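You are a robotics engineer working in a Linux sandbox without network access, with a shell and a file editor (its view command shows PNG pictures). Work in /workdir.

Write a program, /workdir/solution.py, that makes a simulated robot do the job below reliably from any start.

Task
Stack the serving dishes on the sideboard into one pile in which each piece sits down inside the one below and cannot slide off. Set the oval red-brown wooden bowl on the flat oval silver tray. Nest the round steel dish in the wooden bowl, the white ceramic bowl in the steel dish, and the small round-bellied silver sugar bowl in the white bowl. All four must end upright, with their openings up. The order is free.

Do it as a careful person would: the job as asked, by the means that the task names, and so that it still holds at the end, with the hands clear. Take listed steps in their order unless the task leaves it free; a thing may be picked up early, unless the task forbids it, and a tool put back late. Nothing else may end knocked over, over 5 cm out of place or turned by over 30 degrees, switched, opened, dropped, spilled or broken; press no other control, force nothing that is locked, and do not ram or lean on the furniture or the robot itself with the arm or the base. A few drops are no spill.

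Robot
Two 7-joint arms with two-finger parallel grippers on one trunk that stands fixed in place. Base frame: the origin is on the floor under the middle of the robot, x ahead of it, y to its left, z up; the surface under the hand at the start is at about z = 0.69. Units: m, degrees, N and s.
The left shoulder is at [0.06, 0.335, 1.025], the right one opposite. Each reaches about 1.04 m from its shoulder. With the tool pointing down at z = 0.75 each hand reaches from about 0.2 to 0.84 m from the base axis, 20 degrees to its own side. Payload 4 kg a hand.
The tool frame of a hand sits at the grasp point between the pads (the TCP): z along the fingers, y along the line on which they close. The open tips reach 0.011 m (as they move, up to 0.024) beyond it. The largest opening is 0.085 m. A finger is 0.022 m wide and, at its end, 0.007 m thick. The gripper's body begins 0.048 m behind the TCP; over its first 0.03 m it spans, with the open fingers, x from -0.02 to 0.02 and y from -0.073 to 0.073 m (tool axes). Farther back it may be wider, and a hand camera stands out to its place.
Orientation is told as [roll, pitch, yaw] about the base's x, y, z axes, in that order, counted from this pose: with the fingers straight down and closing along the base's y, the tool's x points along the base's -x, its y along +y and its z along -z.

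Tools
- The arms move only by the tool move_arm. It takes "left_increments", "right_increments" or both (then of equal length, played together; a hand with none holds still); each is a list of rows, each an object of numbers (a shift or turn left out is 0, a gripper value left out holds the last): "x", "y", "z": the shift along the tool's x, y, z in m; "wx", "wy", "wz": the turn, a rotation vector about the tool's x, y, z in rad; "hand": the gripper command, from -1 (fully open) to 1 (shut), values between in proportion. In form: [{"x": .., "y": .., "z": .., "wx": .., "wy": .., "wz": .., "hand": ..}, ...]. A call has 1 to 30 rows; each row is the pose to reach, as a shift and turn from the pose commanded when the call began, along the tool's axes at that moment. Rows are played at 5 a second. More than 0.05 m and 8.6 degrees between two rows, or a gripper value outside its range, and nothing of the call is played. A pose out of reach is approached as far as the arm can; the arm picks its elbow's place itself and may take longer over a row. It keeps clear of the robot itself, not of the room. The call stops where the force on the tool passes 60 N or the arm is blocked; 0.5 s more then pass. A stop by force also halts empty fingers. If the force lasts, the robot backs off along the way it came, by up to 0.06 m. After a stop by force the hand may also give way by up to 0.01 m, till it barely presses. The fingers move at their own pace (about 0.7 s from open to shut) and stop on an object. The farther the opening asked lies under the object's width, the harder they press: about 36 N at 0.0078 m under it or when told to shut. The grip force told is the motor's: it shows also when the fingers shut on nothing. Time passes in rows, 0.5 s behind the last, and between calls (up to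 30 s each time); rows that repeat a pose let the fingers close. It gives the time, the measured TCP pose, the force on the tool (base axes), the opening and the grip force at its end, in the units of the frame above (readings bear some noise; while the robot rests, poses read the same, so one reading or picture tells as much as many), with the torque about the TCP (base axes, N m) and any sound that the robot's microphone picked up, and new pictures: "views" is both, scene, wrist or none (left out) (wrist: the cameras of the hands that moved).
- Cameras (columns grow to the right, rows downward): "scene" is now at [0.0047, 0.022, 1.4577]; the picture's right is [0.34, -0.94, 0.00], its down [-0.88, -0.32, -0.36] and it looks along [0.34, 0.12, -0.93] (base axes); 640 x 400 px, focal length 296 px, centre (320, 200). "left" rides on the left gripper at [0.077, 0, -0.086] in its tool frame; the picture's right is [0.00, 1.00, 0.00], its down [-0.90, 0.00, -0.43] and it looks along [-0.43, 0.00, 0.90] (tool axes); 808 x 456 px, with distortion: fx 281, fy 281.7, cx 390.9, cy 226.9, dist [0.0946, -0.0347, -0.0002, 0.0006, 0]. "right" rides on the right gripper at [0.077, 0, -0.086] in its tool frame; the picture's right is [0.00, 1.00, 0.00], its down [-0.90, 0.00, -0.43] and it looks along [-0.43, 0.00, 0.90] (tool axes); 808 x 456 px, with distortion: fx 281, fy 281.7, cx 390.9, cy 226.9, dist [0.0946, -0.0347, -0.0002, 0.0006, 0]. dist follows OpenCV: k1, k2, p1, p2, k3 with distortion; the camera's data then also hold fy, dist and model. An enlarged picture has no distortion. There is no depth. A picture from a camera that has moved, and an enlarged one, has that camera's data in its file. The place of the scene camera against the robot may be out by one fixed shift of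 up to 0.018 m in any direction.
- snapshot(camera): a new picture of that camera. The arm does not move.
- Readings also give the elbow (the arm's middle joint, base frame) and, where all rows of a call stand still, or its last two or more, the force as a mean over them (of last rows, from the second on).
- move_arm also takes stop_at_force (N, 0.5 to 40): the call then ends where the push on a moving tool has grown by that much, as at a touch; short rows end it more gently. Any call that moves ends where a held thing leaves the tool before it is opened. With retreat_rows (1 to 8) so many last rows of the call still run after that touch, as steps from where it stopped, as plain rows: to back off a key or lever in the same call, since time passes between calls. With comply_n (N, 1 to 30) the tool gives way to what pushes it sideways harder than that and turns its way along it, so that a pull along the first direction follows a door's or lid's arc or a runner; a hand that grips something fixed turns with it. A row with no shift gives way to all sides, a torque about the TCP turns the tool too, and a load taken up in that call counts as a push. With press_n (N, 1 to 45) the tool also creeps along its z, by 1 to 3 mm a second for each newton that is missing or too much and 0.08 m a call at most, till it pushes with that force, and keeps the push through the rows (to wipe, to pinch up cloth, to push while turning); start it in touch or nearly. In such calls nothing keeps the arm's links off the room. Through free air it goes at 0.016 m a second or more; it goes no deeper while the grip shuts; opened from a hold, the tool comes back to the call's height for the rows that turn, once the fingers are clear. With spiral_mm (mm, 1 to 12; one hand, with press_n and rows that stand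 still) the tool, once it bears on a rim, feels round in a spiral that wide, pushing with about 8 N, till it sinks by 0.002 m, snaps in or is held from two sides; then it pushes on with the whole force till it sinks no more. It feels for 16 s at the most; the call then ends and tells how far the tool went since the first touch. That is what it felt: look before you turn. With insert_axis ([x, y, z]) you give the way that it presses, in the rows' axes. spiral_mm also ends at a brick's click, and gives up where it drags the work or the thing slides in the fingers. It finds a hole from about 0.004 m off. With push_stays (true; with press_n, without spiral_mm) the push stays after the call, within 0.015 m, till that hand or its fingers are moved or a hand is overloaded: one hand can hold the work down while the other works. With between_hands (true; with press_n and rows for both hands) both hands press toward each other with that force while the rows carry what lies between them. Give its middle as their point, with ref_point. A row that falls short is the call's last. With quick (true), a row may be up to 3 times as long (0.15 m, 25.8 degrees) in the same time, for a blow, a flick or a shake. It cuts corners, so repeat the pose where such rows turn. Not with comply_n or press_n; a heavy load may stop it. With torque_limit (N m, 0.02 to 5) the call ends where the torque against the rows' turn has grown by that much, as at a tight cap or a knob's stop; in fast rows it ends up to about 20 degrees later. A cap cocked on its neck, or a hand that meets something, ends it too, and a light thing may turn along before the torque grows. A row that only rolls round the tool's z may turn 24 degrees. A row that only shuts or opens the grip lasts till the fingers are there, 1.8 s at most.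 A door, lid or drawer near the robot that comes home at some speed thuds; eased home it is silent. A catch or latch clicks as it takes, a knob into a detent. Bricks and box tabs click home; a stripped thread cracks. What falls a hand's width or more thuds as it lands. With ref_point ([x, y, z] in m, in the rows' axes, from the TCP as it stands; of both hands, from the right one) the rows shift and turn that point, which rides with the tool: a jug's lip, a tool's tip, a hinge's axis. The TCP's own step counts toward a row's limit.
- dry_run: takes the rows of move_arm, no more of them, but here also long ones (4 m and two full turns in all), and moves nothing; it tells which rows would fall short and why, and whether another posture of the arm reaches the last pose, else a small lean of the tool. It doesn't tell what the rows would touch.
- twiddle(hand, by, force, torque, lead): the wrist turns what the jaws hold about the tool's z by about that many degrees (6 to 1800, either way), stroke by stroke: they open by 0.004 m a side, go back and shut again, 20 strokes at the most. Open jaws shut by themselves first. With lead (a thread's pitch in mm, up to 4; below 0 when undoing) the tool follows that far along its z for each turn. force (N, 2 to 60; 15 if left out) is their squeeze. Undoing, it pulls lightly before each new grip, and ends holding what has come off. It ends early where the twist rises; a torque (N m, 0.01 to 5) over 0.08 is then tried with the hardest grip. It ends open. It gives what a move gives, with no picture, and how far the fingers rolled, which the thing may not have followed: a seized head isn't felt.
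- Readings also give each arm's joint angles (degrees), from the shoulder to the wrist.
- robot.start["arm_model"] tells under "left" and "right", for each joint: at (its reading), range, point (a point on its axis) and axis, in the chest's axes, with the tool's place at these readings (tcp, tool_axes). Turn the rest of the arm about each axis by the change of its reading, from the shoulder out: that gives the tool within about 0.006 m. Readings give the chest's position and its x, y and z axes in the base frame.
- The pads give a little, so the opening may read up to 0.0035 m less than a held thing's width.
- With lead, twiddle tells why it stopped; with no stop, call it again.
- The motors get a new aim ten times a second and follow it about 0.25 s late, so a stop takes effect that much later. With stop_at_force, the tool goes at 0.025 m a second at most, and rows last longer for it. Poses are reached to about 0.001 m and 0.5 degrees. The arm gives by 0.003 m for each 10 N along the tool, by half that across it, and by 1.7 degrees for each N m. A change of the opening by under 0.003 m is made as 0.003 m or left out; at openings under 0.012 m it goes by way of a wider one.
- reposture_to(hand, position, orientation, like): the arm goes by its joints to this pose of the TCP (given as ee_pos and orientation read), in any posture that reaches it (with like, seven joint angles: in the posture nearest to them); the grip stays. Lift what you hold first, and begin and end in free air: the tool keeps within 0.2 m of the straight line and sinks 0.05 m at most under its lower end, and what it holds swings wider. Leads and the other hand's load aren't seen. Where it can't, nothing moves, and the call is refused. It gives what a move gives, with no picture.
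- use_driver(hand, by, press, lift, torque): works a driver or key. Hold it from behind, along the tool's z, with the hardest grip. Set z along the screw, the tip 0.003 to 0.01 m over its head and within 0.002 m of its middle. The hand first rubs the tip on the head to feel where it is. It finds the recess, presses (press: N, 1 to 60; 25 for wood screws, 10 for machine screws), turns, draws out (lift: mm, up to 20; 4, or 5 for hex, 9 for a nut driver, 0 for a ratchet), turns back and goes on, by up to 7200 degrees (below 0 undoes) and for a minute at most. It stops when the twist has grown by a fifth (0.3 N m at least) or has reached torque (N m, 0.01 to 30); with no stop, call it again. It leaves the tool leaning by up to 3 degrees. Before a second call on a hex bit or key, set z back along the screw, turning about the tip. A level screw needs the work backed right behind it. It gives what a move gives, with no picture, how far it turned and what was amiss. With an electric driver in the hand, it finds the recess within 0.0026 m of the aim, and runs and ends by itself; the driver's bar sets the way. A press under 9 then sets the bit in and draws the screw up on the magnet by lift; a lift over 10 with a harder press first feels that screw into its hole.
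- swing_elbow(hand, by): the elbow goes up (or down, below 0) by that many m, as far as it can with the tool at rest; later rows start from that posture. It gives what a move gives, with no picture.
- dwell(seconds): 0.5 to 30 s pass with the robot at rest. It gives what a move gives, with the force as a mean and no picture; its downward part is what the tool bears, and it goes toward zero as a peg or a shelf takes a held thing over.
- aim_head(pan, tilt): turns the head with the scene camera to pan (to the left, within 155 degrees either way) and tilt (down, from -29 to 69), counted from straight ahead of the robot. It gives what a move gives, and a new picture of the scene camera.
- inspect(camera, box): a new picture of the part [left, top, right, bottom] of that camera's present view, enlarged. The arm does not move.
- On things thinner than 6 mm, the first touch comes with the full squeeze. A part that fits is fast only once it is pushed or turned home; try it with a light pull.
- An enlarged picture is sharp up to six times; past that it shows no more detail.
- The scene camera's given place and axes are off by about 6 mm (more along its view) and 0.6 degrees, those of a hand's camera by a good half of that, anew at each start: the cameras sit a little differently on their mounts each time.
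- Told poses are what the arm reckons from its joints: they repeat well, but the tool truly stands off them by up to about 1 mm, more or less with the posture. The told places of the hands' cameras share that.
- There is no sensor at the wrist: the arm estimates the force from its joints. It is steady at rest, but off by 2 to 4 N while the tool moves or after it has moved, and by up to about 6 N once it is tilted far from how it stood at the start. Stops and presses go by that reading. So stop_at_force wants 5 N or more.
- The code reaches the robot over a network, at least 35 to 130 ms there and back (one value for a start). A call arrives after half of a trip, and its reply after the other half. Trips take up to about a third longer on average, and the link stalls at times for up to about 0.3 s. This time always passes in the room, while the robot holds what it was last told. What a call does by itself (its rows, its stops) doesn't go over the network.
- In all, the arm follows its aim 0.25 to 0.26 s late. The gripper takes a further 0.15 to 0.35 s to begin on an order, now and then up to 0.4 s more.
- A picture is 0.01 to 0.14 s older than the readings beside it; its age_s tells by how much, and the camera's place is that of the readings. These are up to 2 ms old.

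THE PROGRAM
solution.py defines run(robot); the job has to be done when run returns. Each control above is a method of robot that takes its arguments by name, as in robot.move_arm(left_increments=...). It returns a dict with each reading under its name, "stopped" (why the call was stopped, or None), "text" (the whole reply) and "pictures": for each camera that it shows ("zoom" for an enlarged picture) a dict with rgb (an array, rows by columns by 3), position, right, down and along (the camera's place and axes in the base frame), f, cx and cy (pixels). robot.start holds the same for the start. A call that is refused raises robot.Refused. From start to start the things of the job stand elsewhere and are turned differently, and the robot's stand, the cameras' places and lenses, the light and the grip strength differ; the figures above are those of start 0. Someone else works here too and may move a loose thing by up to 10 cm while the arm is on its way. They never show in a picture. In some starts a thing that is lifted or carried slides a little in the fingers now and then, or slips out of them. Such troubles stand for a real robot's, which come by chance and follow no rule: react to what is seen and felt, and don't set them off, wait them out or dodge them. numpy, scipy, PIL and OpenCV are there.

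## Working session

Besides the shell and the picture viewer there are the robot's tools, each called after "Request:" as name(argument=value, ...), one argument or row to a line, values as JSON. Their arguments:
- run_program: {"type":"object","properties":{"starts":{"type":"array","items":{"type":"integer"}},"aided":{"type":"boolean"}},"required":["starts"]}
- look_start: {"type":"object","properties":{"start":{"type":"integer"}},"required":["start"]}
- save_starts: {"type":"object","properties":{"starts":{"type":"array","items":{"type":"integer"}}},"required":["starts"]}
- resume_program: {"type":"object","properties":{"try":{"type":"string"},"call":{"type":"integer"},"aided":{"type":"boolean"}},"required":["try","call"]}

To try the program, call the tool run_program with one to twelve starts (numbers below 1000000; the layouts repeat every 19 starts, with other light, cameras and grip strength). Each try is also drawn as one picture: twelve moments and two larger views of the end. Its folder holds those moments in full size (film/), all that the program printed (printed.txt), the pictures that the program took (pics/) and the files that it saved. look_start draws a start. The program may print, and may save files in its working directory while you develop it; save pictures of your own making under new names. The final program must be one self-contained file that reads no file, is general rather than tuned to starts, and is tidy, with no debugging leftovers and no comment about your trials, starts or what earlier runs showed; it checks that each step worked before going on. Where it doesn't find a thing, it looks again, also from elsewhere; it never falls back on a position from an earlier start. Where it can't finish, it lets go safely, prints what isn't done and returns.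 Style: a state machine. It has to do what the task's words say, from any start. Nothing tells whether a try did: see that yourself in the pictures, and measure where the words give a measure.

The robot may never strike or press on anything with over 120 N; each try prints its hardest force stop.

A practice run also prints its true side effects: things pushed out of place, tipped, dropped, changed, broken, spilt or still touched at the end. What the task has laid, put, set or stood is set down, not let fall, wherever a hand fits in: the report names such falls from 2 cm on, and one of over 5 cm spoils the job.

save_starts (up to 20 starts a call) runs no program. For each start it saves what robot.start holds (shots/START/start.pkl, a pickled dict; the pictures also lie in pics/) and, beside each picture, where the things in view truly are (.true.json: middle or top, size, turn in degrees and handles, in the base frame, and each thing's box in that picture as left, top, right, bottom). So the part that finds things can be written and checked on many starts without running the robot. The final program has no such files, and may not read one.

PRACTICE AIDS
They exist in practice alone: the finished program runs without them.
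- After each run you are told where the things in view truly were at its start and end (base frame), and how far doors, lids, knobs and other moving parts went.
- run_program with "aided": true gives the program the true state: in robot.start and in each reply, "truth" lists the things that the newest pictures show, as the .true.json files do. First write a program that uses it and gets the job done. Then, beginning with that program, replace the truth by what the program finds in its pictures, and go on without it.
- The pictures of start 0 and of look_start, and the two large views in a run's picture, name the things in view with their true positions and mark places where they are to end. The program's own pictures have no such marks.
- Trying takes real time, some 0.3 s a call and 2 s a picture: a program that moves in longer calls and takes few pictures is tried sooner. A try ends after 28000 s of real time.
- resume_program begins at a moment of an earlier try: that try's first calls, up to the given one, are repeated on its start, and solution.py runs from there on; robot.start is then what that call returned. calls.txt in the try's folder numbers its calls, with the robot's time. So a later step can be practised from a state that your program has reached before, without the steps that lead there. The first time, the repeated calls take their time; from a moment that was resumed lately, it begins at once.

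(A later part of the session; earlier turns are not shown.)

Request:
run_program(
  starts=[104,107,83,84,97,91,96,76],
  aided=false,
)

```text
start 104: the program ran to its end; ended at 374 s after 159 calls; force stops 0; side effects: none; picture: runs/032_start104/film.png
truly, at the start (base frame, m): wooden bowl middle [0.285, -0.095, 0.719], turned 87.0 degrees; silver tray middle [0.331, 0.226, 0.695], turned -92.0 degrees; steel parts dish middle [0.349, -0.398, 0.711], turned -83.0 degrees; wooden bowl top [0.285, -0.095, 0.698], turned 87.0 degrees; water bowl middle [0.544, -0.436, 0.719], turned -178.0 degrees; parts dish top [0.349, -0.398, 0.704], turned -83.0 degrees; silver sugar bowl middle [0.347, 0.59, 0.729], turned 4.0 degrees; water bowl top [0.544, -0.436, 0.695], turned -178.0 degrees; top left small parts cabinet drawer middle [0.509, -0.625, 0.938], slid to 0.0 (shut 0.0, open 0.125); sealed napkin carton middle [0.488, 0.135, 0.764], turned -87.0 degrees; second left small parts cabinet drawer middle [0.509, -0.625, 0.865], slid to 0.0 (shut 0.0, open 0.125); candle lantern middle [0.55, -0.097, 0.792], turned -86.0 degrees; pillar candle middle [0.55, -0.097, 0.751], turned -90.0 degrees; napkin stand middle [0.488, 0.14, 0.767], turned -87.0 degrees; moth sticker middle [0.265, 0.045, 0.691], its own corners [[0.26, 0.091, 0.69], [0.22, 0.033, 0.69], [0.269, -0.001, 0.69], [0.309, 0.056, 0.69]], 100% lying open; top second small parts cabinet drawer middle [0.509, -0.722, 0.938], slid to 0.0 (shut 0.0, open 0.125)
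truly, at the end (base frame, m): wooden bowl middle [0.329, 0.224, 0.722], turned -94.0 degrees; silver tray middle [0.331, 0.226, 0.695], turned -92.0 degrees; steel parts dish middle [0.33, 0.226, 0.738], turned 50.0 degrees; wooden bowl top [0.329, 0.224, 0.701], turned -94.0 degrees; water bowl middle [0.329, 0.222, 0.764], turned -14.0 degrees; parts dish top [0.33, 0.227, 0.731], turned 50.0 degrees; silver sugar bowl middle [0.334, 0.223, 0.779], turned 13.0 degrees; water bowl top [0.329, 0.223, 0.74], turned -14.0 degrees; loudspeaker middle [0.499, 0.414, 0.825], turned -93.0 degrees; speaker volume knob middle [0.405, 0.449, 0.736], turned to 0.0 degrees (shut 0.0, open 270.0); sealed napkin carton middle [0.488, 0.135, 0.764], turned -87.0 degrees; top left small parts cabinet drawer middle [0.509, -0.625, 0.938], slid to 0.0 (shut 0.0, open 0.125); pepper shaker middle [0.502, -0.281, 0.734], turned -90.0 degrees; salt shaker middle [0.514, -0.231, 0.734], turned -90.0 degrees; napkin stand middle [0.488, 0.14, 0.767], turned -87.0 degrees; second left small parts cabinet drawer middle [0.509, -0.625, 0.865], slid to 0.0 (shut 0.0, open 0.125)
truly, parts that move: top left small parts cabinet drawer slides from 0 (shut) to 125 (open) mm: 0 at the start, 0 to 0 on the way, 0 at the end; second left small parts cabinet drawer slides from 0 (shut) to 125 (open) mm: 0 at the start, 0 to 0 on the way, 0 at the end; top second small parts cabinet drawer slides from 0 (shut) to 125 (open) mm: 0 at the start, 0 to 0 on the way, 0 at the end; third left small parts cabinet drawer slides from 0 (shut) to 125 (open) mm: 0 at the start, 0 to 0 on the way, 0 at the end; second second small parts cabinet drawer slides from 0 (shut) to 125 (open) mm: 0 at the start, 0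 to 0 on the way, 0 at the end; speaker volume knob turns from 0 (shut) to 270 (open) degrees: 0 at the start, 0 to 0 on the way, 0 at the end; top third small parts cabinet drawer slides from 0 (shut) to 125 (open) mm: 0 at the start, 0 to 0 on the way, 0 at the end; third second small parts cabinet drawer slides from 0 (shut) to 125 (open) mm: 0 at the start, 0 to 0 on the way, 0 at the end
The pile is complete.

start 107: the program ran to its end; ended at 349 s after 162 calls; force stops 0; side effects: none; picture: runs/032_start107/film.png
truly, at the start (base frame, m): wooden bowl middle [0.355, -0.168, 0.719], turned 68.0 degrees; silver tray middle [0.322, 0.167, 0.696], turned 85.0 degrees; steel parts dish middle [0.361, -0.528, 0.711], turned -3.0 degrees; wooden bowl top [0.355, -0.168, 0.698], turned 68.0 degrees; water bowl middle [0.607, -0.462, 0.719], turned -79.0 degrees; parts dish top [0.361, -0.528, 0.704], turned -3.0 degrees; silver sugar bowl middle [0.339, 0.494, 0.729], turned -67.0 degrees; water bowl top [0.607, -0.462, 0.695], turned -79.0 degrees; top left small parts cabinet drawer middle [0.559, -0.625, 0.938], slid to -0.0 (shut 0.0, open 0.125); second left small parts cabinet drawer middle [0.559, -0.625, 0.865], slid to 0.0 (shut 0.0, open 0.125); top second small parts cabinet drawer middle [0.559, -0.722, 0.938], slid to 0.0 (shut 0.0, open 0.125); second second small parts cabinet drawer middle [0.559, -0.722, 0.865], slid to 0.0 (shut 0.0, open 0.125); third left small parts cabinet drawer middle [0.559, -0.625, 0.792], slid to 0.0 (shut 0.0, open 0.125); third second small parts cabinet drawer middle [0.559, -0.722, 0.792], slid to 0.0 (shut 0.0, open 0.125); top third small parts cabinet drawer middle [0.559, -0.819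, 0.938], slid to 0.0 (shut 0.0, open 0.125); bottom left small parts cabinet drawer middle [0.559, -0.625, 0.719], slid to 0.0 (shut 0.0, open 0.125)
truly, at the end (base frame, m): wooden bowl middle [0.326, 0.162, 0.722], turned 70.0 degrees; silver tray middle [0.322, 0.161, 0.695], turned 88.0 degrees; steel parts dish middle [0.326, 0.163, 0.737], turned -129.0 degrees; wooden bowl top [0.326, 0.162, 0.701], turned 70.0 degrees; water bowl middle [0.326, 0.163, 0.76], turned 74.0 degrees; parts dish top [0.326, 0.163, 0.73], turned -129.0 degrees; silver sugar bowl middle [0.328, 0.152, 0.774], turned -73.0 degrees; water bowl top [0.326, 0.163, 0.736], turned 74.0 degrees; loudspeaker middle [0.549, 0.414, 0.825], turned -93.0 degrees; speaker volume knob middle [0.455, 0.449, 0.736], turned to 0.0 degrees (shut 0.0, open 270.0); sealed napkin carton middle [0.538, 0.135, 0.764], turned -87.0 degrees; pepper shaker middle [0.552, -0.281, 0.734], turned -90.0 degrees; top left small parts cabinet drawer middle [0.559, -0.625, 0.938], slid to -0.0 (shut 0.0, open 0.125); salt shaker middle [0.564, -0.231, 0.734], turned -90.0 degrees
truly, parts that move: top left small parts cabinet drawer slides from 0 (shut) to 125 (open) mm: -0 at the start, -0 to -0 on the way, -0 at the end; second left small parts cabinet drawer slides from 0 (shut) to 125 (open) mm: 0 at the start, 0 to 0 on the way, 0 at the end; top second small parts cabinet drawer slides from 0 (shut) to 125 (open) mm: 0 at the start, 0 to 0 on the way, 0 at the end; second second small parts cabinet drawer slides from 0 (shut) to 125 (open) mm: 0 at the start, 0 to 0 on the way, 0 at the end; third left small parts cabinet drawer slides from 0 (shut) to 125 (open) mm: 0 at the start, 0 to 0 on the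 way, 0 at the end; third second small parts cabinet drawer slides from 0 (shut) to 125 (open) mm: 0 at the start, 0 to 0 on the way, 0 at the end; top third small parts cabinet drawer slides from 0 (shut) to 125 (open) mm: 0 at the start, 0 to 0 on the way, 0 at the end; bottom left small parts cabinet drawer slides from 0 (shut) to 125 (open) mm: 0 at the start, 0 to 0 on the way, 0 at the end
The pile is complete.

start 83: the program ran to its end; ended at 466 s after 201 calls; force stops 0; side effects: none; picture: runs/032_start83/film.png
truly, at the start (base frame, m): wooden bowl middle [0.314, -0.202, 0.719], turned 66.0 degrees; silver tray middle [0.331, 0.176, 0.695], turned -92.0 degrees; steel parts dish middle [0.32, -0.543, 0.711], turned 34.0 degrees; wooden bowl top [0.314, -0.202, 0.698], turned 66.0 degrees; water bowl middle [0.561, -0.543, 0.719], turned 78.0 degrees; parts dish top [0.32, -0.543, 0.704], turned 34.0 degrees; silver sugar bowl middle [0.349, 0.534, 0.729], turned -77.0 degrees; water bowl top [0.561, -0.543, 0.695], turned 78.0 degrees; top left small parts cabinet drawer middle [0.509, -0.675, 0.938], slid to 0.0 (shut 0.0, open 0.125); second left small parts cabinet drawer middle [0.509, -0.675, 0.865], slid to 0.0 (shut 0.0, open 0.125); top second small parts cabinet drawer middle [0.509, -0.772, 0.938], slid to 0.0 (shut 0.0, open 0.125); third left small parts cabinet drawer middle [0.509, -0.675, 0.792], slid to 0.0 (shut 0.0, open 0.125); second second small parts cabinet drawer middle [0.509, -0.772, 0.865], slid to 0.0 (shut 0.0, open 0.125); candle lantern middle [0.55, -0.147, 0.792], turned -86.0 degrees; pillar candle middle [0.55, -0.147, 0.751], turned -90.0 degrees; sealed napkin carton middle [0.488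, 0.085, 0.764], turned -87.0 degrees
truly, at the end (base frame, m): wooden bowl middle [0.331, 0.183, 0.722], turned 94.0 degrees; silver tray middle [0.331, 0.176, 0.695], turned -92.0 degrees; steel parts dish middle [0.331, 0.184, 0.735], turned 169.0 degrees; wooden bowl top [0.331, 0.183, 0.701], turned 94.0 degrees; water bowl middle [0.331, 0.185, 0.759], turned -170.0 degrees; parts dish top [0.331, 0.184, 0.728], turned 169.0 degrees; silver sugar bowl middle [0.334, 0.178, 0.773], turned -63.0 degrees; water bowl top [0.331, 0.185, 0.735], turned -170.0 degrees; loudspeaker middle [0.499, 0.364, 0.825], turned -93.0 degrees; speaker volume knob middle [0.405, 0.399, 0.736], turned to 0.0 degrees (shut 0.0, open 270.0); pepper shaker middle [0.502, -0.331, 0.734], turned -90.0 degrees; salt shaker middle [0.514, -0.281, 0.734], turned -90.0 degrees; sealed napkin carton middle [0.488, 0.085, 0.764], turned -87.0 degrees; candle lantern middle [0.55, -0.147, 0.792], turned -86.0 degrees; pillar candle middle [0.55, -0.147, 0.751], turned -90.0 degrees
truly, parts that move: top left small parts cabinet drawer slides from 0 (shut) to 125 (open) mm: 0 at the start, 0 to 0 on the way, 0 at the end; second left small parts cabinet drawer slides from 0 (shut) to 125 (open) mm: 0 at the start, 0 to 0 on the way, 0 at the end; top second small parts cabinet drawer slides from 0 (shut) to 125 (open) mm: 0 at the start, 0 to 0 on the way, 0 at the end; third left small parts cabinet drawer slides from 0 (shut) to 125 (open) mm: 0 at the start, 0 to 0 on the way, 0 at the end; second second small parts cabinet drawer slides from 0 (shut) to 125 (open) mm: 0 at the start, 0 to 0 on the way, 0 at the end; top third small parts cabinet drawer slides from 0 (shut) to 125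 (open) mm: 0 at the start, 0 to 0 on the way, 0 at the end; speaker volume knob turns from 0 (shut) to 270 (open) degrees: 0 at the start, 0 to 0 on the way, 0 at the end; top sideboard drawer slides from 0 (shut) to 300 (open) mm: 0 at the start, 0 to 0 on the way, 0 at the end
The steel dish isn't where it was.
The steel dish slipped out.
The pile is complete.

start 84: the program ran to its end; ended at 396 s after 178 calls; force stops 0; side effects: none; picture: runs/032_start84/film.png
truly, at the start (base frame, m): wooden bowl middle [0.358, -0.24, 0.719], turned 112.0 degrees; silver tray middle [0.381, 0.176, 0.695], turned -92.0 degrees; steel parts dish middle [0.35, -0.629, 0.711], turned -87.0 degrees; wooden bowl top [0.358, -0.24, 0.698], turned 112.0 degrees; water bowl middle [0.553, -0.533, 0.719], turned -180.0 degrees; parts dish top [0.35, -0.629, 0.704], turned -87.0 degrees; silver sugar bowl middle [0.383, 0.457, 0.729], turned -77.0 degrees; water bowl top [0.553, -0.533, 0.695], turned -180.0 degrees; top left small parts cabinet drawer middle [0.559, -0.675, 0.938], slid to 0.0 (shut 0.0, open 0.125); second left small parts cabinet drawer middle [0.559, -0.675, 0.865], slid to 0.0 (shut 0.0, open 0.125); top second small parts cabinet drawer middle [0.559, -0.772, 0.938], slid to 0.0 (shut 0.0, open 0.125); third left small parts cabinet drawer middle [0.559, -0.675, 0.792], slid to 0.0 (shut 0.0, open 0.125); second second small parts cabinet drawer middle [0.559, -0.772, 0.865], slid to 0.0 (shut 0.0, open 0.125); candle lantern middle [0.6, -0.147, 0.792], turned -86.0 degrees; sealed napkin carton middle [0.538, 0.085, 0.764], turned -87.0 degrees; pillar candle middle [0.6, -0.147, 0.751], turned -90.0 degrees
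truly, at the end (base frame, m): wooden bowl middle [0.383, 0.177, 0.722], turned 89.0 degrees; silver tray middle [0.381, 0.176, 0.695], turned -92.0 degrees; steel parts dish middle [0.383, 0.175, 0.738], turned -54.0 degrees; wooden bowl top [0.383, 0.177, 0.701], turned 89.0 degrees; water bowl middle [0.383, 0.176, 0.765], turned -117.0 degrees; parts dish top [0.383, 0.174, 0.731], turned -54.0 degrees; silver sugar bowl middle [0.385, 0.171, 0.779], turned -75.0 degrees; water bowl top [0.383, 0.176, 0.74], turned -117.0 degrees; loudspeaker middle [0.549, 0.364, 0.825], turned -93.0 degrees; speaker volume knob middle [0.455, 0.399, 0.736], turned to 0.0 degrees (shut 0.0, open 270.0); pepper shaker middle [0.552, -0.331, 0.734], turned -90.0 degrees; salt shaker middle [0.564, -0.281, 0.734], turned -90.0 degrees
truly, parts that move: top left small parts cabinet drawer slides from 0 (shut) to 125 (open) mm: 0 at the start, 0 to 0 on the way, 0 at the end; second left small parts cabinet drawer slides from 0 (shut) to 125 (open) mm: 0 at the start, 0 to 0 on the way, 0 at the end; top second small parts cabinet drawer slides from 0 (shut) to 125 (open) mm: 0 at the start, 0 to 0 on the way, 0 at the end; third left small parts cabinet drawer slides from 0 (shut) to 125 (open) mm: 0 at the start, 0 to 0 on the way, 0 at the end; second second small parts cabinet drawer slides from 0 (shut) to 125 (open) mm: 0 at the start, 0 to 0 on the way, 0 at the end; top third small parts cabinet drawer slides from 0 (shut) to 125 (open) mm: 0 at the start, 0 to 0 on the way, 0 at the end; speaker volume knob turns from 0 (shut) to 270 (open) degrees: 0 at the start, 0 to 0 on the way, 0 at the end; top sideboard drawer slides from 0 (shut) to 300 (open) mm: 0 at the start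, 0 to 0 on the way, 0 at the end
The wooden bowl isn't where it was.
The pile is complete.

start 97: the program ran to its end; ended at 414 s after 183 calls; force stops 0; side effects: none; picture: runs/032_start97/film.png
truly, at the start (base frame, m): wooden bowl middle [0.334, -0.183, 0.719], turned -88.0 degrees; silver tray middle [0.364, 0.237, 0.695], turned -85.0 degrees; steel parts dish middle [0.358, -0.51, 0.711], turned -58.0 degrees; wooden bowl top [0.334, -0.183, 0.698], turned -88.0 degrees; water bowl middle [0.606, -0.483, 0.719], turned -140.0 degrees; parts dish top [0.358, -0.51, 0.704], turned -58.0 degrees; silver sugar bowl middle [0.365, 0.482, 0.729], turned 11.0 degrees; water bowl top [0.606, -0.483, 0.695], turned -140.0 degrees; top left small parts cabinet drawer middle [0.559, -0.674, 0.938], slid to 0.0 (shut 0.0, open 0.125); second left small parts cabinet drawer middle [0.559, -0.674, 0.865], slid to 0.0 (shut 0.0, open 0.125); top second small parts cabinet drawer middle [0.559, -0.771, 0.938], slid to 0.0 (shut 0.0, open 0.125); third left small parts cabinet drawer middle [0.559, -0.674, 0.792], slid to 0.0 (shut 0.0, open 0.125); second second small parts cabinet drawer middle [0.559, -0.771, 0.865], slid to 0.0 (shut 0.0, open 0.125); bottom left small parts cabinet drawer middle [0.559, -0.674, 0.719], slid to 0.0 (shut 0.0, open 0.125); third second small parts cabinet drawer middle [0.559, -0.771, 0.792], slid to 0.0 (shut 0.0, open 0.125); sealed napkin carton middle [0.537, 0.085, 0.764], turned -87.0 degrees
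truly, at the end (base frame, m): wooden bowl middle [0.363, 0.236, 0.722], turned 90.0 degrees; silver tray middle [0.364, 0.237, 0.695], turned -85.0 degrees; steel parts dish middle [0.364, 0.237, 0.739], turned -52.0 degrees; wooden bowl top [0.363, 0.236, 0.701], turned 90.0 degrees; water bowl middle [0.363, 0.237, 0.765], turned -92.0 degrees; parts dish top [0.364, 0.236, 0.732], turned -52.0 degrees; silver sugar bowl middle [0.367, 0.241, 0.779], turned 15.0 degrees; water bowl top [0.363, 0.236, 0.741], turned -92.0 degrees; loudspeaker middle [0.549, 0.364, 0.825], turned -93.0 degrees; speaker volume knob middle [0.455, 0.399, 0.736], turned to 0.0 degrees (shut 0.0, open 270.0); pepper shaker middle [0.552, -0.33, 0.734], turned -90.0 degrees; salt shaker middle [0.564, -0.281, 0.734], turned -90.0 degrees
truly, parts that move: top left small parts cabinet drawer slides from 0 (shut) to 125 (open) mm: 0 at the start, 0 to 0 on the way, 0 at the end; second left small parts cabinet drawer slides from 0 (shut) to 125 (open) mm: 0 at the start, 0 to 0 on the way, 0 at the end; top second small parts cabinet drawer slides from 0 (shut) to 125 (open) mm: 0 at the start, 0 to 0 on the way, 0 at the end; third left small parts cabinet drawer slides from 0 (shut) to 125 (open) mm: 0 at the start, 0 to 0 on the way, 0 at the end; second second small parts cabinet drawer slides from 0 (shut) to 125 (open) mm: 0 at the start, 0 to 0 on the way, 0 at the end; bottom left small parts cabinet drawer slides from 0 (shut) to 125 (open) mm: 0 at the start, 0 to 0 on the way, 0 at the end; third second small parts cabinet drawer slides from 0 (shut) to 125 (open) mm: 0 at the start, 0 to 0 on the way, 0 at the end; speaker volume knob turns from 0 (shut) to 270 (open) degrees: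 0 at the start, 0 to 0 on the way, 0 at the end
The wooden bowl needs a new grip.
The pile is complete.

start 91: the program ran to its end; ended at 340 s after 158 calls; force stops 0; side effects: none; picture: runs/032_start91/film.png
truly, at the start (base frame, m): wooden bowl middle [0.394, -0.199, 0.719], turned -98.0 degrees; silver tray middle [0.381, 0.126, 0.695], turned -92.0 degrees; steel parts dish middle [0.355, -0.511, 0.711], turned -125.0 degrees; wooden bowl top [0.394, -0.199, 0.698], turned -98.0 degrees; water bowl middle [0.588, -0.566, 0.719], turned 145.0 degrees; parts dish top [0.355, -0.511, 0.704], turned -125.0 degrees; silver sugar bowl middle [0.348, 0.427, 0.729], turned 59.0 degrees; water bowl top [0.588, -0.566, 0.695], turned 145.0 degrees; top left small parts cabinet drawer middle [0.559, -0.724, 0.938], slid to 0.0 (shut 0.0, open 0.125); sealed napkin carton middle [0.537, 0.035, 0.764], turned -87.0 degrees; second left small parts cabinet drawer middle [0.559, -0.724, 0.865], slid to 0.0 (shut 0.0, open 0.125); moth sticker middle [0.315, -0.055, 0.691], its own corners [[0.31, -0.009, 0.69], [0.27, -0.067, 0.69], [0.319, -0.101, 0.69], [0.359, -0.044, 0.69]], 100% lying open; napkin stand middle [0.538, 0.04, 0.767], turned -87.0 degrees; top second small parts cabinet drawer middle [0.559, -0.821, 0.938], slid to 0.0 (shut 0.0, open 0.125); third left small parts cabinet drawer middle [0.559, -0.724, 0.792], slid to 0.0 (shut 0.0, open 0.125); candle lantern middle [0.6, -0.197, 0.792], turned -86.0 degrees
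truly, at the end (base frame, m): wooden bowl middle [0.383, 0.128, 0.722], turned -94.0 degrees; silver tray middle [0.381, 0.126, 0.695], turned -92.0 degrees; steel parts dish middle [0.383, 0.129, 0.738], turned -130.0 degrees; water bowl middle [0.383, 0.129, 0.761], turned 178.0 degrees; parts dish top [0.383, 0.129, 0.731], turned -130.0 degrees; silver sugar bowl middle [0.383, 0.127, 0.775], turned 60.0 degrees; water bowl top [0.383, 0.129, 0.736], turned 178.0 degrees; loudspeaker middle [0.549, 0.314, 0.825], turned -93.0 degrees; speaker volume knob middle [0.455, 0.349, 0.736], turned to 0.0 degrees (shut 0.0, open 270.0); pepper shaker middle [0.552, -0.38, 0.734], turned -90.0 degrees; salt shaker middle [0.564, -0.331, 0.734], turned -90.0 degrees
truly, parts that move: top left small parts cabinet drawer slides from 0 (shut) to 125 (open) mm: 0 at the start, 0 to 0 on the way, 0 at the end; second left small parts cabinet drawer slides from 0 (shut) to 125 (open) mm: 0 at the start, 0 to 0 on the way, 0 at the end; top second small parts cabinet drawer slides from 0 (shut) to 125 (open) mm: 0 at the start, 0 to 0 on the way, 0 at the end; third left small parts cabinet drawer slides from 0 (shut) to 125 (open) mm: 0 at the start, 0 to 0 on the way, 0 at the end; second second small parts cabinet drawer slides from 0 (shut) to 125 (open) mm: 0 at the start, 0 to 0 on the way, 0 at the end; speaker volume knob turns from 0 (shut) to 270 (open) degrees: 0 at the start, 0 to 0 on the way, 0 at the end; top sideboard drawer slides from 0 (shut) to 300 (open) mm: 0 at the start, 0 to 0 on the way, 0 at the end; window end sideboard door turns from 0 (shut) to 100 (open) degrees: 0 at the start, 0 to 0 on the way, 0 at the end
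The pile is complete.

start 96: the program ran to its end; ended at 762 s after 314 calls; force stops 0; side effects: none; picture: runs/032_start96/film.png
truly, at the start (base frame, m): wooden bowl middle [0.394, -0.149, 0.719], turned -98.0 degrees; silver tray middle [0.381, 0.176, 0.695], turned -92.0 degrees; steel parts dish middle [0.384, -0.452, 0.711], turned 4.0 degrees; wooden bowl top [0.394, -0.149, 0.698], turned -98.0 degrees; water bowl middle [0.591, -0.52, 0.719], turned -52.0 degrees; parts dish top [0.384, -0.452, 0.704], turned 4.0 degrees; silver sugar bowl middle [0.313, 0.469, 0.729], turned 76.0 degrees; water bowl top [0.591, -0.52, 0.695], turned -52.0 degrees; top left small parts cabinet drawer middle [0.559, -0.675, 0.938], slid to 0.0 (shut 0.0, open 0.125); sealed napkin carton middle [0.538, 0.085, 0.764], turned -87.0 degrees; moth sticker middle [0.315, -0.005, 0.691], its own corners [[0.31, 0.041, 0.69], [0.27, -0.017, 0.69], [0.319, -0.051, 0.69], [0.359, 0.006, 0.69]], 100% lying open; second left small parts cabinet drawer middle [0.559, -0.675, 0.865], slid to 0.0 (shut 0.0, open 0.125); napkin stand middle [0.538, 0.09, 0.767], turned -87.0 degrees; top second small parts cabinet drawer middle [0.559, -0.772, 0.938], slid to 0.0 (shut 0.0, open 0.125); candle lantern middle [0.6, -0.147, 0.792], turned -86.0 degrees; pillar candle middle [0.6, -0.147, 0.751], turned -90.0 degrees
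truly, at the end (base frame, m): wooden bowl middle [0.378, 0.181, 0.722], turned -91.0 degrees; silver tray middle [0.381, 0.176, 0.695], turned -92.0 degrees; steel parts dish middle [0.378, 0.177, 0.738], turned 1.0 degrees; wooden bowl top [0.378, 0.181, 0.701], turned -91.0 degrees; water bowl middle [0.378, 0.181, 0.764], turned -11.0 degrees; parts dish top [0.378, 0.176, 0.731], turned 1.0 degrees; silver sugar bowl middle [0.377, 0.191, 0.779], turned 70.0 degrees; water bowl top [0.378, 0.181, 0.74], turned -11.0 degrees; loudspeaker middle [0.549, 0.364, 0.825], turned -93.0 degrees; speaker volume knob middle [0.455, 0.399, 0.736], turned to 0.0 degrees (shut 0.0, open 270.0); pepper shaker middle [0.552, -0.331, 0.734], turned -90.0 degrees; salt shaker middle [0.564, -0.281, 0.734], turned -90.0 degrees
truly, parts that move: top left small parts cabinet drawer slides from 0 (shut) to 125 (open) mm: 0 at the start, 0 to 0 on the way, 0 at the end; second left small parts cabinet drawer slides from 0 (shut) to 125 (open) mm: 0 at the start, 0 to 0 on the way, 0 at the end; top second small parts cabinet drawer slides from 0 (shut) to 125 (open) mm: 0 at the start, 0 to 0 on the way, 0 at the end; third left small parts cabinet drawer slides from 0 (shut) to 125 (open) mm: 0 at the start, 0 to 0 on the way, 0 at the end; second second small parts cabinet drawer slides from 0 (shut) to 125 (open) mm: 0 at the start, 0 to 0 on the way, 0 at the end; speaker volume knob turns from 0 (shut) to 270 (open) degrees: 0 at the start, 0 to 0 on the way, 0 at the end; third second small parts cabinet drawer slides from 0 (shut) to 125 (open) mm: 0 at the start, 0 to 0 on the way, 0 at the end; top third small parts cabinet drawer slides from 0 (shut) to 125 (open) mm: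 0 at the start, 0 to 0 on the way, 0 at the end
The sugar bowl needs a new grip.
The sugar bowl has to go to a free spot first.
The sugar bowl isn't where it was.
The sugar bowl has to go to a free spot first.
The sugar bowl isn't where it was.
The sugar bowl has to go to a free spot first.
The sugar bowl isn't where it was.
The sugar bowl has to go to a free spot first.
The sugar bowl slipped out.
The sugar bowl has to go to a free spot first.
The sugar bowl needs a new grip.
The pile is complete.

start 76: the program ran to its end; ended at 370 s after 168 calls; force stops 0; side effects: none; picture: runs/032_start76/film.png
truly, at the start (base frame, m): wooden bowl middle [0.444, 0.001, 0.719], turned -98.0 degrees; silver tray middle [0.431, 0.326, 0.695], turned -92.0 degrees; steel parts dish middle [0.375, -0.277, 0.711], turned -81.0 degrees; wooden bowl top [0.444, 0.001, 0.698], turned -98.0 degrees; water bowl middle [0.622, -0.306, 0.719], turned 88.0 degrees; parts dish top [0.375, -0.277, 0.704], turned -81.0 degrees; silver sugar bowl middle [0.415, 0.549, 0.729], turned -150.0 degrees; water bowl top [0.622, -0.306, 0.695], turned 88.0 degrees; sealed napkin carton middle [0.588, 0.235, 0.764], turned -87.0 degrees; napkin stand middle [0.588, 0.24, 0.767], turned -87.0 degrees; moth sticker middle [0.365, 0.145, 0.691], its own corners [[0.36, 0.191, 0.69], [0.32, 0.133, 0.69], [0.369, 0.099, 0.69], [0.409, 0.156, 0.69]], 100% lying open; top left small parts cabinet drawer middle [0.609, -0.525, 0.938], slid to 0.0 (shut 0.0, open 0.125); candle lantern middle [0.65, 0.003, 0.792], turned -86.0 degrees; pillar candle middle [0.65, 0.003, 0.751], turned -90.0 degrees; pepper shaker middle [0.602, -0.181, 0.734], turned -90.0 degrees; second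 left small parts cabinet drawer middle [0.609, -0.525, 0.865], slid to 0.0 (shut 0.0, open 0.125)
truly, at the end (base frame, m): wooden bowl middle [0.432, 0.325, 0.722], turned -95.0 degrees; silver tray middle [0.431, 0.326, 0.695], turned -92.0 degrees; steel parts dish middle [0.432, 0.323, 0.738], turned -82.0 degrees; wooden bowl top [0.432, 0.325, 0.701], turned -95.0 degrees; water bowl middle [0.432, 0.323, 0.761], turned 124.0 degrees; parts dish top [0.432, 0.323, 0.731], turned -82.0 degrees; silver sugar bowl middle [0.427, 0.315, 0.775], turned -147.0 degrees; water bowl top [0.432, 0.323, 0.736], turned 124.0 degrees; top left small parts cabinet drawer middle [0.609, -0.525, 0.938], slid to 0.0 (shut 0.0, open 0.125); moth sticker middle [0.365, 0.145, 0.691], its own corners [[0.36, 0.191, 0.69], [0.32, 0.133, 0.69], [0.369, 0.099, 0.69], [0.409, 0.156, 0.69]], 100% lying open; sealed napkin carton middle [0.588, 0.235, 0.764], turned -87.0 degrees; second left small parts cabinet drawer middle [0.609, -0.525, 0.865], slid to 0.0 (shut 0.0, open 0.125); loudspeaker middle [0.599, 0.514, 0.825], turned -93.0 degrees
truly, parts that move: top left small parts cabinet drawer slides from 0 (shut) to 125 (open) mm: 0 at the start, 0 to 0 on the way, 0 at the end; second left small parts cabinet drawer slides from 0 (shut) to 125 (open) mm: 0 at the start, 0 to 0 on the way, 0 at the end; third left small parts cabinet drawer slides from 0 (shut) to 125 (open) mm: 0 at the start, 0 to 0 on the way, 0 at the end; top second small parts cabinet drawer slides from 0 (shut) to 125 (open) mm: 0 at the start, 0 to 0 on the way, 0 at the end; speaker volume knob turns from 0 (shut) to 270 (open) degrees: 0 at the start, 0 to 0 on the way, 0 at the end; second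 second small parts cabinet drawer slides from 0 (shut) to 125 (open) mm: 0 at the start, 0 to 0 on the way, 0 at the end; top third small parts cabinet drawer slides from 0 (shut) to 125 (open) mm: 0 at the start, 0 to 0 on the way, 0 at the end; second third small parts cabinet drawer slides from 0 (shut) to 125 (open) mm: 0 at the start, 0 to 0 on the way, 0 at the end
The sugar bowl isn't where it was.
The pile is complete.
```

```bash
cd /workdir && cp -r src src_032 && wc -l src/*.py && cut -c1-220 runs/032_start107/trace.txt | head -150
```

```text
  157 src/p1_base.py
  392 src/p2_see.py
  188 src/p3_map.py
   69 src/p4_arms.py
  501 src/p5_job.py
 1307 total
 24  61s SWEEP  sugar 1.66/4.6 1.66/4.6 0.41/4.2 [0.335 0.506 0.767] t0 | white 1.60/4.2 0.66/4.6 1.59/4.2 [0.607 -0.463 0.749] t0 | steel 1.65/4.6 0.59/2.2 0.60/4.3 [0.360 -0.528 0.732] t0 | wood 1.39/6.2 0.83/6.3 0.54/
 28  96s CHOOSE right wood->tray side 158->174 yaw -112->-96
 33 106s REACH  1.60/0.8 [0.355 -0.167 0.748] t0 | 1.35/0.6 [0.354 -0.168 0.748] t0
 35 110s GRIP   w0.0048 Fz-2
 38 113s CARRY  HELD 1.54/1.1 [0.356 -0.169 0.774] t0 lean-20 pitch0 deep26 | tray 1.60/1.0 [0.322 0.167 0.701] t0
 41 117s CARRY  HELD 1.47,1.48,1.42,1.29/1.1 [0.356 -0.023 0.777] t0 lean-20 pitch0 deep26 | tray 1.38/1.4 [0.323 0.168 0.701] t0
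 43 117s CARRY  HELD 1.46,1.50,1.49,1.32/1.2 [0.323 0.169 0.776] t1 lean-20 pitch-1 deep25 | tray 1.42/0.6 [0.322 0.169 0.701] t0
 44 121s LOWER  w0.0048 Fz2
 57 145s SURVEY sugar 1.88/2.0 [0.334 0.505 0.767] t0 | white 1.34/1.2 [0.609 -0.463 0.749] t0 | steel 1.52/1.5 [0.362 -0.528 0.732] t0 | wood 1.28/3.8 [0.326 0.162 0.751] t0 | tray c1.07 c0.92 [0.323 0.168 0.701] t0
 61 158s CHOOSE right steel->wood side 30->-93 yaw -60->-183
 66 168s REACH  1.57/0.9 [0.360 -0.530 0.732] t0 | 1.45/0.8 [0.360 -0.530 0.732] t0
 68 171s GRIP   w0.0039 Fz-4
 71 176s CARRY  HELD 1.31/1.2 [0.361 -0.526 0.754] t2 lean-20 pitch1 deep21 | wood c0.23 1.46/1.0 [0.327 0.164 0.751] t0
 74 182s CARRY  HELD 1.35,1.36,1.35,1.13/1.5 [0.339 -0.120 0.775] t1 lean-21 pitch1 deep21 | wood 1.32/1.2 [0.328 0.164 0.751] t0
 76 182s CARRY  HELD 1.55,1.55,1.54,1.12/1.5 [0.325 0.162 0.812] t0 lean-21 pitch1 deep22 | wood 1.02/0.9 1.07/0.9 0.79/1.0 0.60/0.7 T1.16/0.9 T0.90/0.9 [0.326 0.162 0.751] t0
 77 190s LOWER  w0.0039 Fz1
 89 212s SURVEY sugar 1.61/3.0 [0.334 0.505 0.767] t0 | white 1.45/1.4 [0.609 -0.464 0.749] t0 | steel 1.58/3.9 [0.326 0.162 0.759] t0 | wood c1.00 c0.92 [0.326 0.162 0.751] t0 | tray c0.88 c0.73 [0.323 0.168 0.701] t0
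 92 221s CHOOSE right white->steel side 120->-93 yaw -150->-3
 97 230s REACH  1.69/0.9 [0.606 -0.463 0.749] t0 | 1.55/0.8 [0.606 -0.464 0.749] t0
 99 234s GRIP   w0.0028 Fz-2
102 239s CARRY  HELD 1.34/1.0 [0.612 -0.461 0.774] t2 lean-13 pitch1 deep25 | steel 1.64/1.0 [0.326 0.163 0.759] t0
105 243s CARRY  HELD 1.66,1.69,1.68,1.66/1.3 [0.401 -0.273 0.770] t2 lean-13 pitch2 deep24 | steel 1.65/1.0 [0.326 0.163 0.759] t0
109 252s CARRY  HELD 1.65,1.66,1.64,1.44/1.3 [0.401 -0.102 0.785] t1 lean-13 pitch1 deep24 | steel  [0.401 -0.102 0.754] t0
112 257s CARRY  HELD 1.75,1.77,1.76,1.26/1.5 [0.400 -0.103 0.832] t1 lean-13 pitch1 deep25 | steel -0.01/0.8 0.26/1.1 0.29/1.0 0.38/1.0 1.58/1.3 [0.326 0.162 0.759] t0
115 261s CARRY  HELD 1.73,1.73,1.72,1.71/1.5 [0.377 -0.018 0.834] t0 lean-13 pitch1 deep25 | steel 1.59/1.4 [0.326 0.162 0.759] t0
117 261s CARRY  HELD 1.67,1.68,1.67,1.46/1.5 [0.327 0.162 0.836] t0 lean-14 pitch1 deep26 | steel 1.27/0.8 [0.327 0.161 0.759] t0
118 266s LOWER  w0.0028 Fz2
131 291s SURVEY sugar 1.62/2.8 [0.334 0.505 0.767] t0 | white 1.56/3.8 [0.326 0.161 0.790] t0 | steel  [0.326 0.161 0.759] t0 | wood c0.78 c0.75 [0.326 0.162 0.751] t0 | tray c0.88 c0.71 [0.323 0.168 0.701] t0
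134 301s CHOOSE left sugar->white side -147->-153 yaw 123->117
139 310s REACH  1.66/0.9 [0.334 0.506 0.767] t0 | 1.45/0.8 [0.334 0.505 0.767] t0
141 313s GRIP   w0.0099 Fz-4
144 317s CARRY  HELD 0.83/1.1 [0.332 0.506 0.792] t0 lean16 pitch0 deep22 | white 1.59/1.0 [0.326 0.165 0.790] t0
147 321s CARRY  HELD 0.88,0.96,0.92,0.79/1.1 [0.329 0.351 0.869] t1 lean16 pitch1 deep22 | white 1.53/1.3 [0.326 0.163 0.790] t0
149 321s CARRY  HELD 0.94,1.01,0.95,0.91/1.1 [0.325 0.166 0.884] t0 lean16 pitch1 deep22 | white 1.58/1.4 [0.326 0.163 0.790] t0
150 328s LOWER  w0.0099 Fz1
162 349s SURVEY sugar 1.73/3.9 [0.326 0.163 0.814] t0 | white c1.42 c1.40 [0.326 0.161 0.790] t0 | steel  [0.326 0.161 0.759] t0 | wood c0.72 c0.71 [0.326 0.162 0.751] t0 | tray c0.88 c0.88 [0.323 0.168 0.701] t0
162 349s CHOOSE >>> The pile is complete.
```

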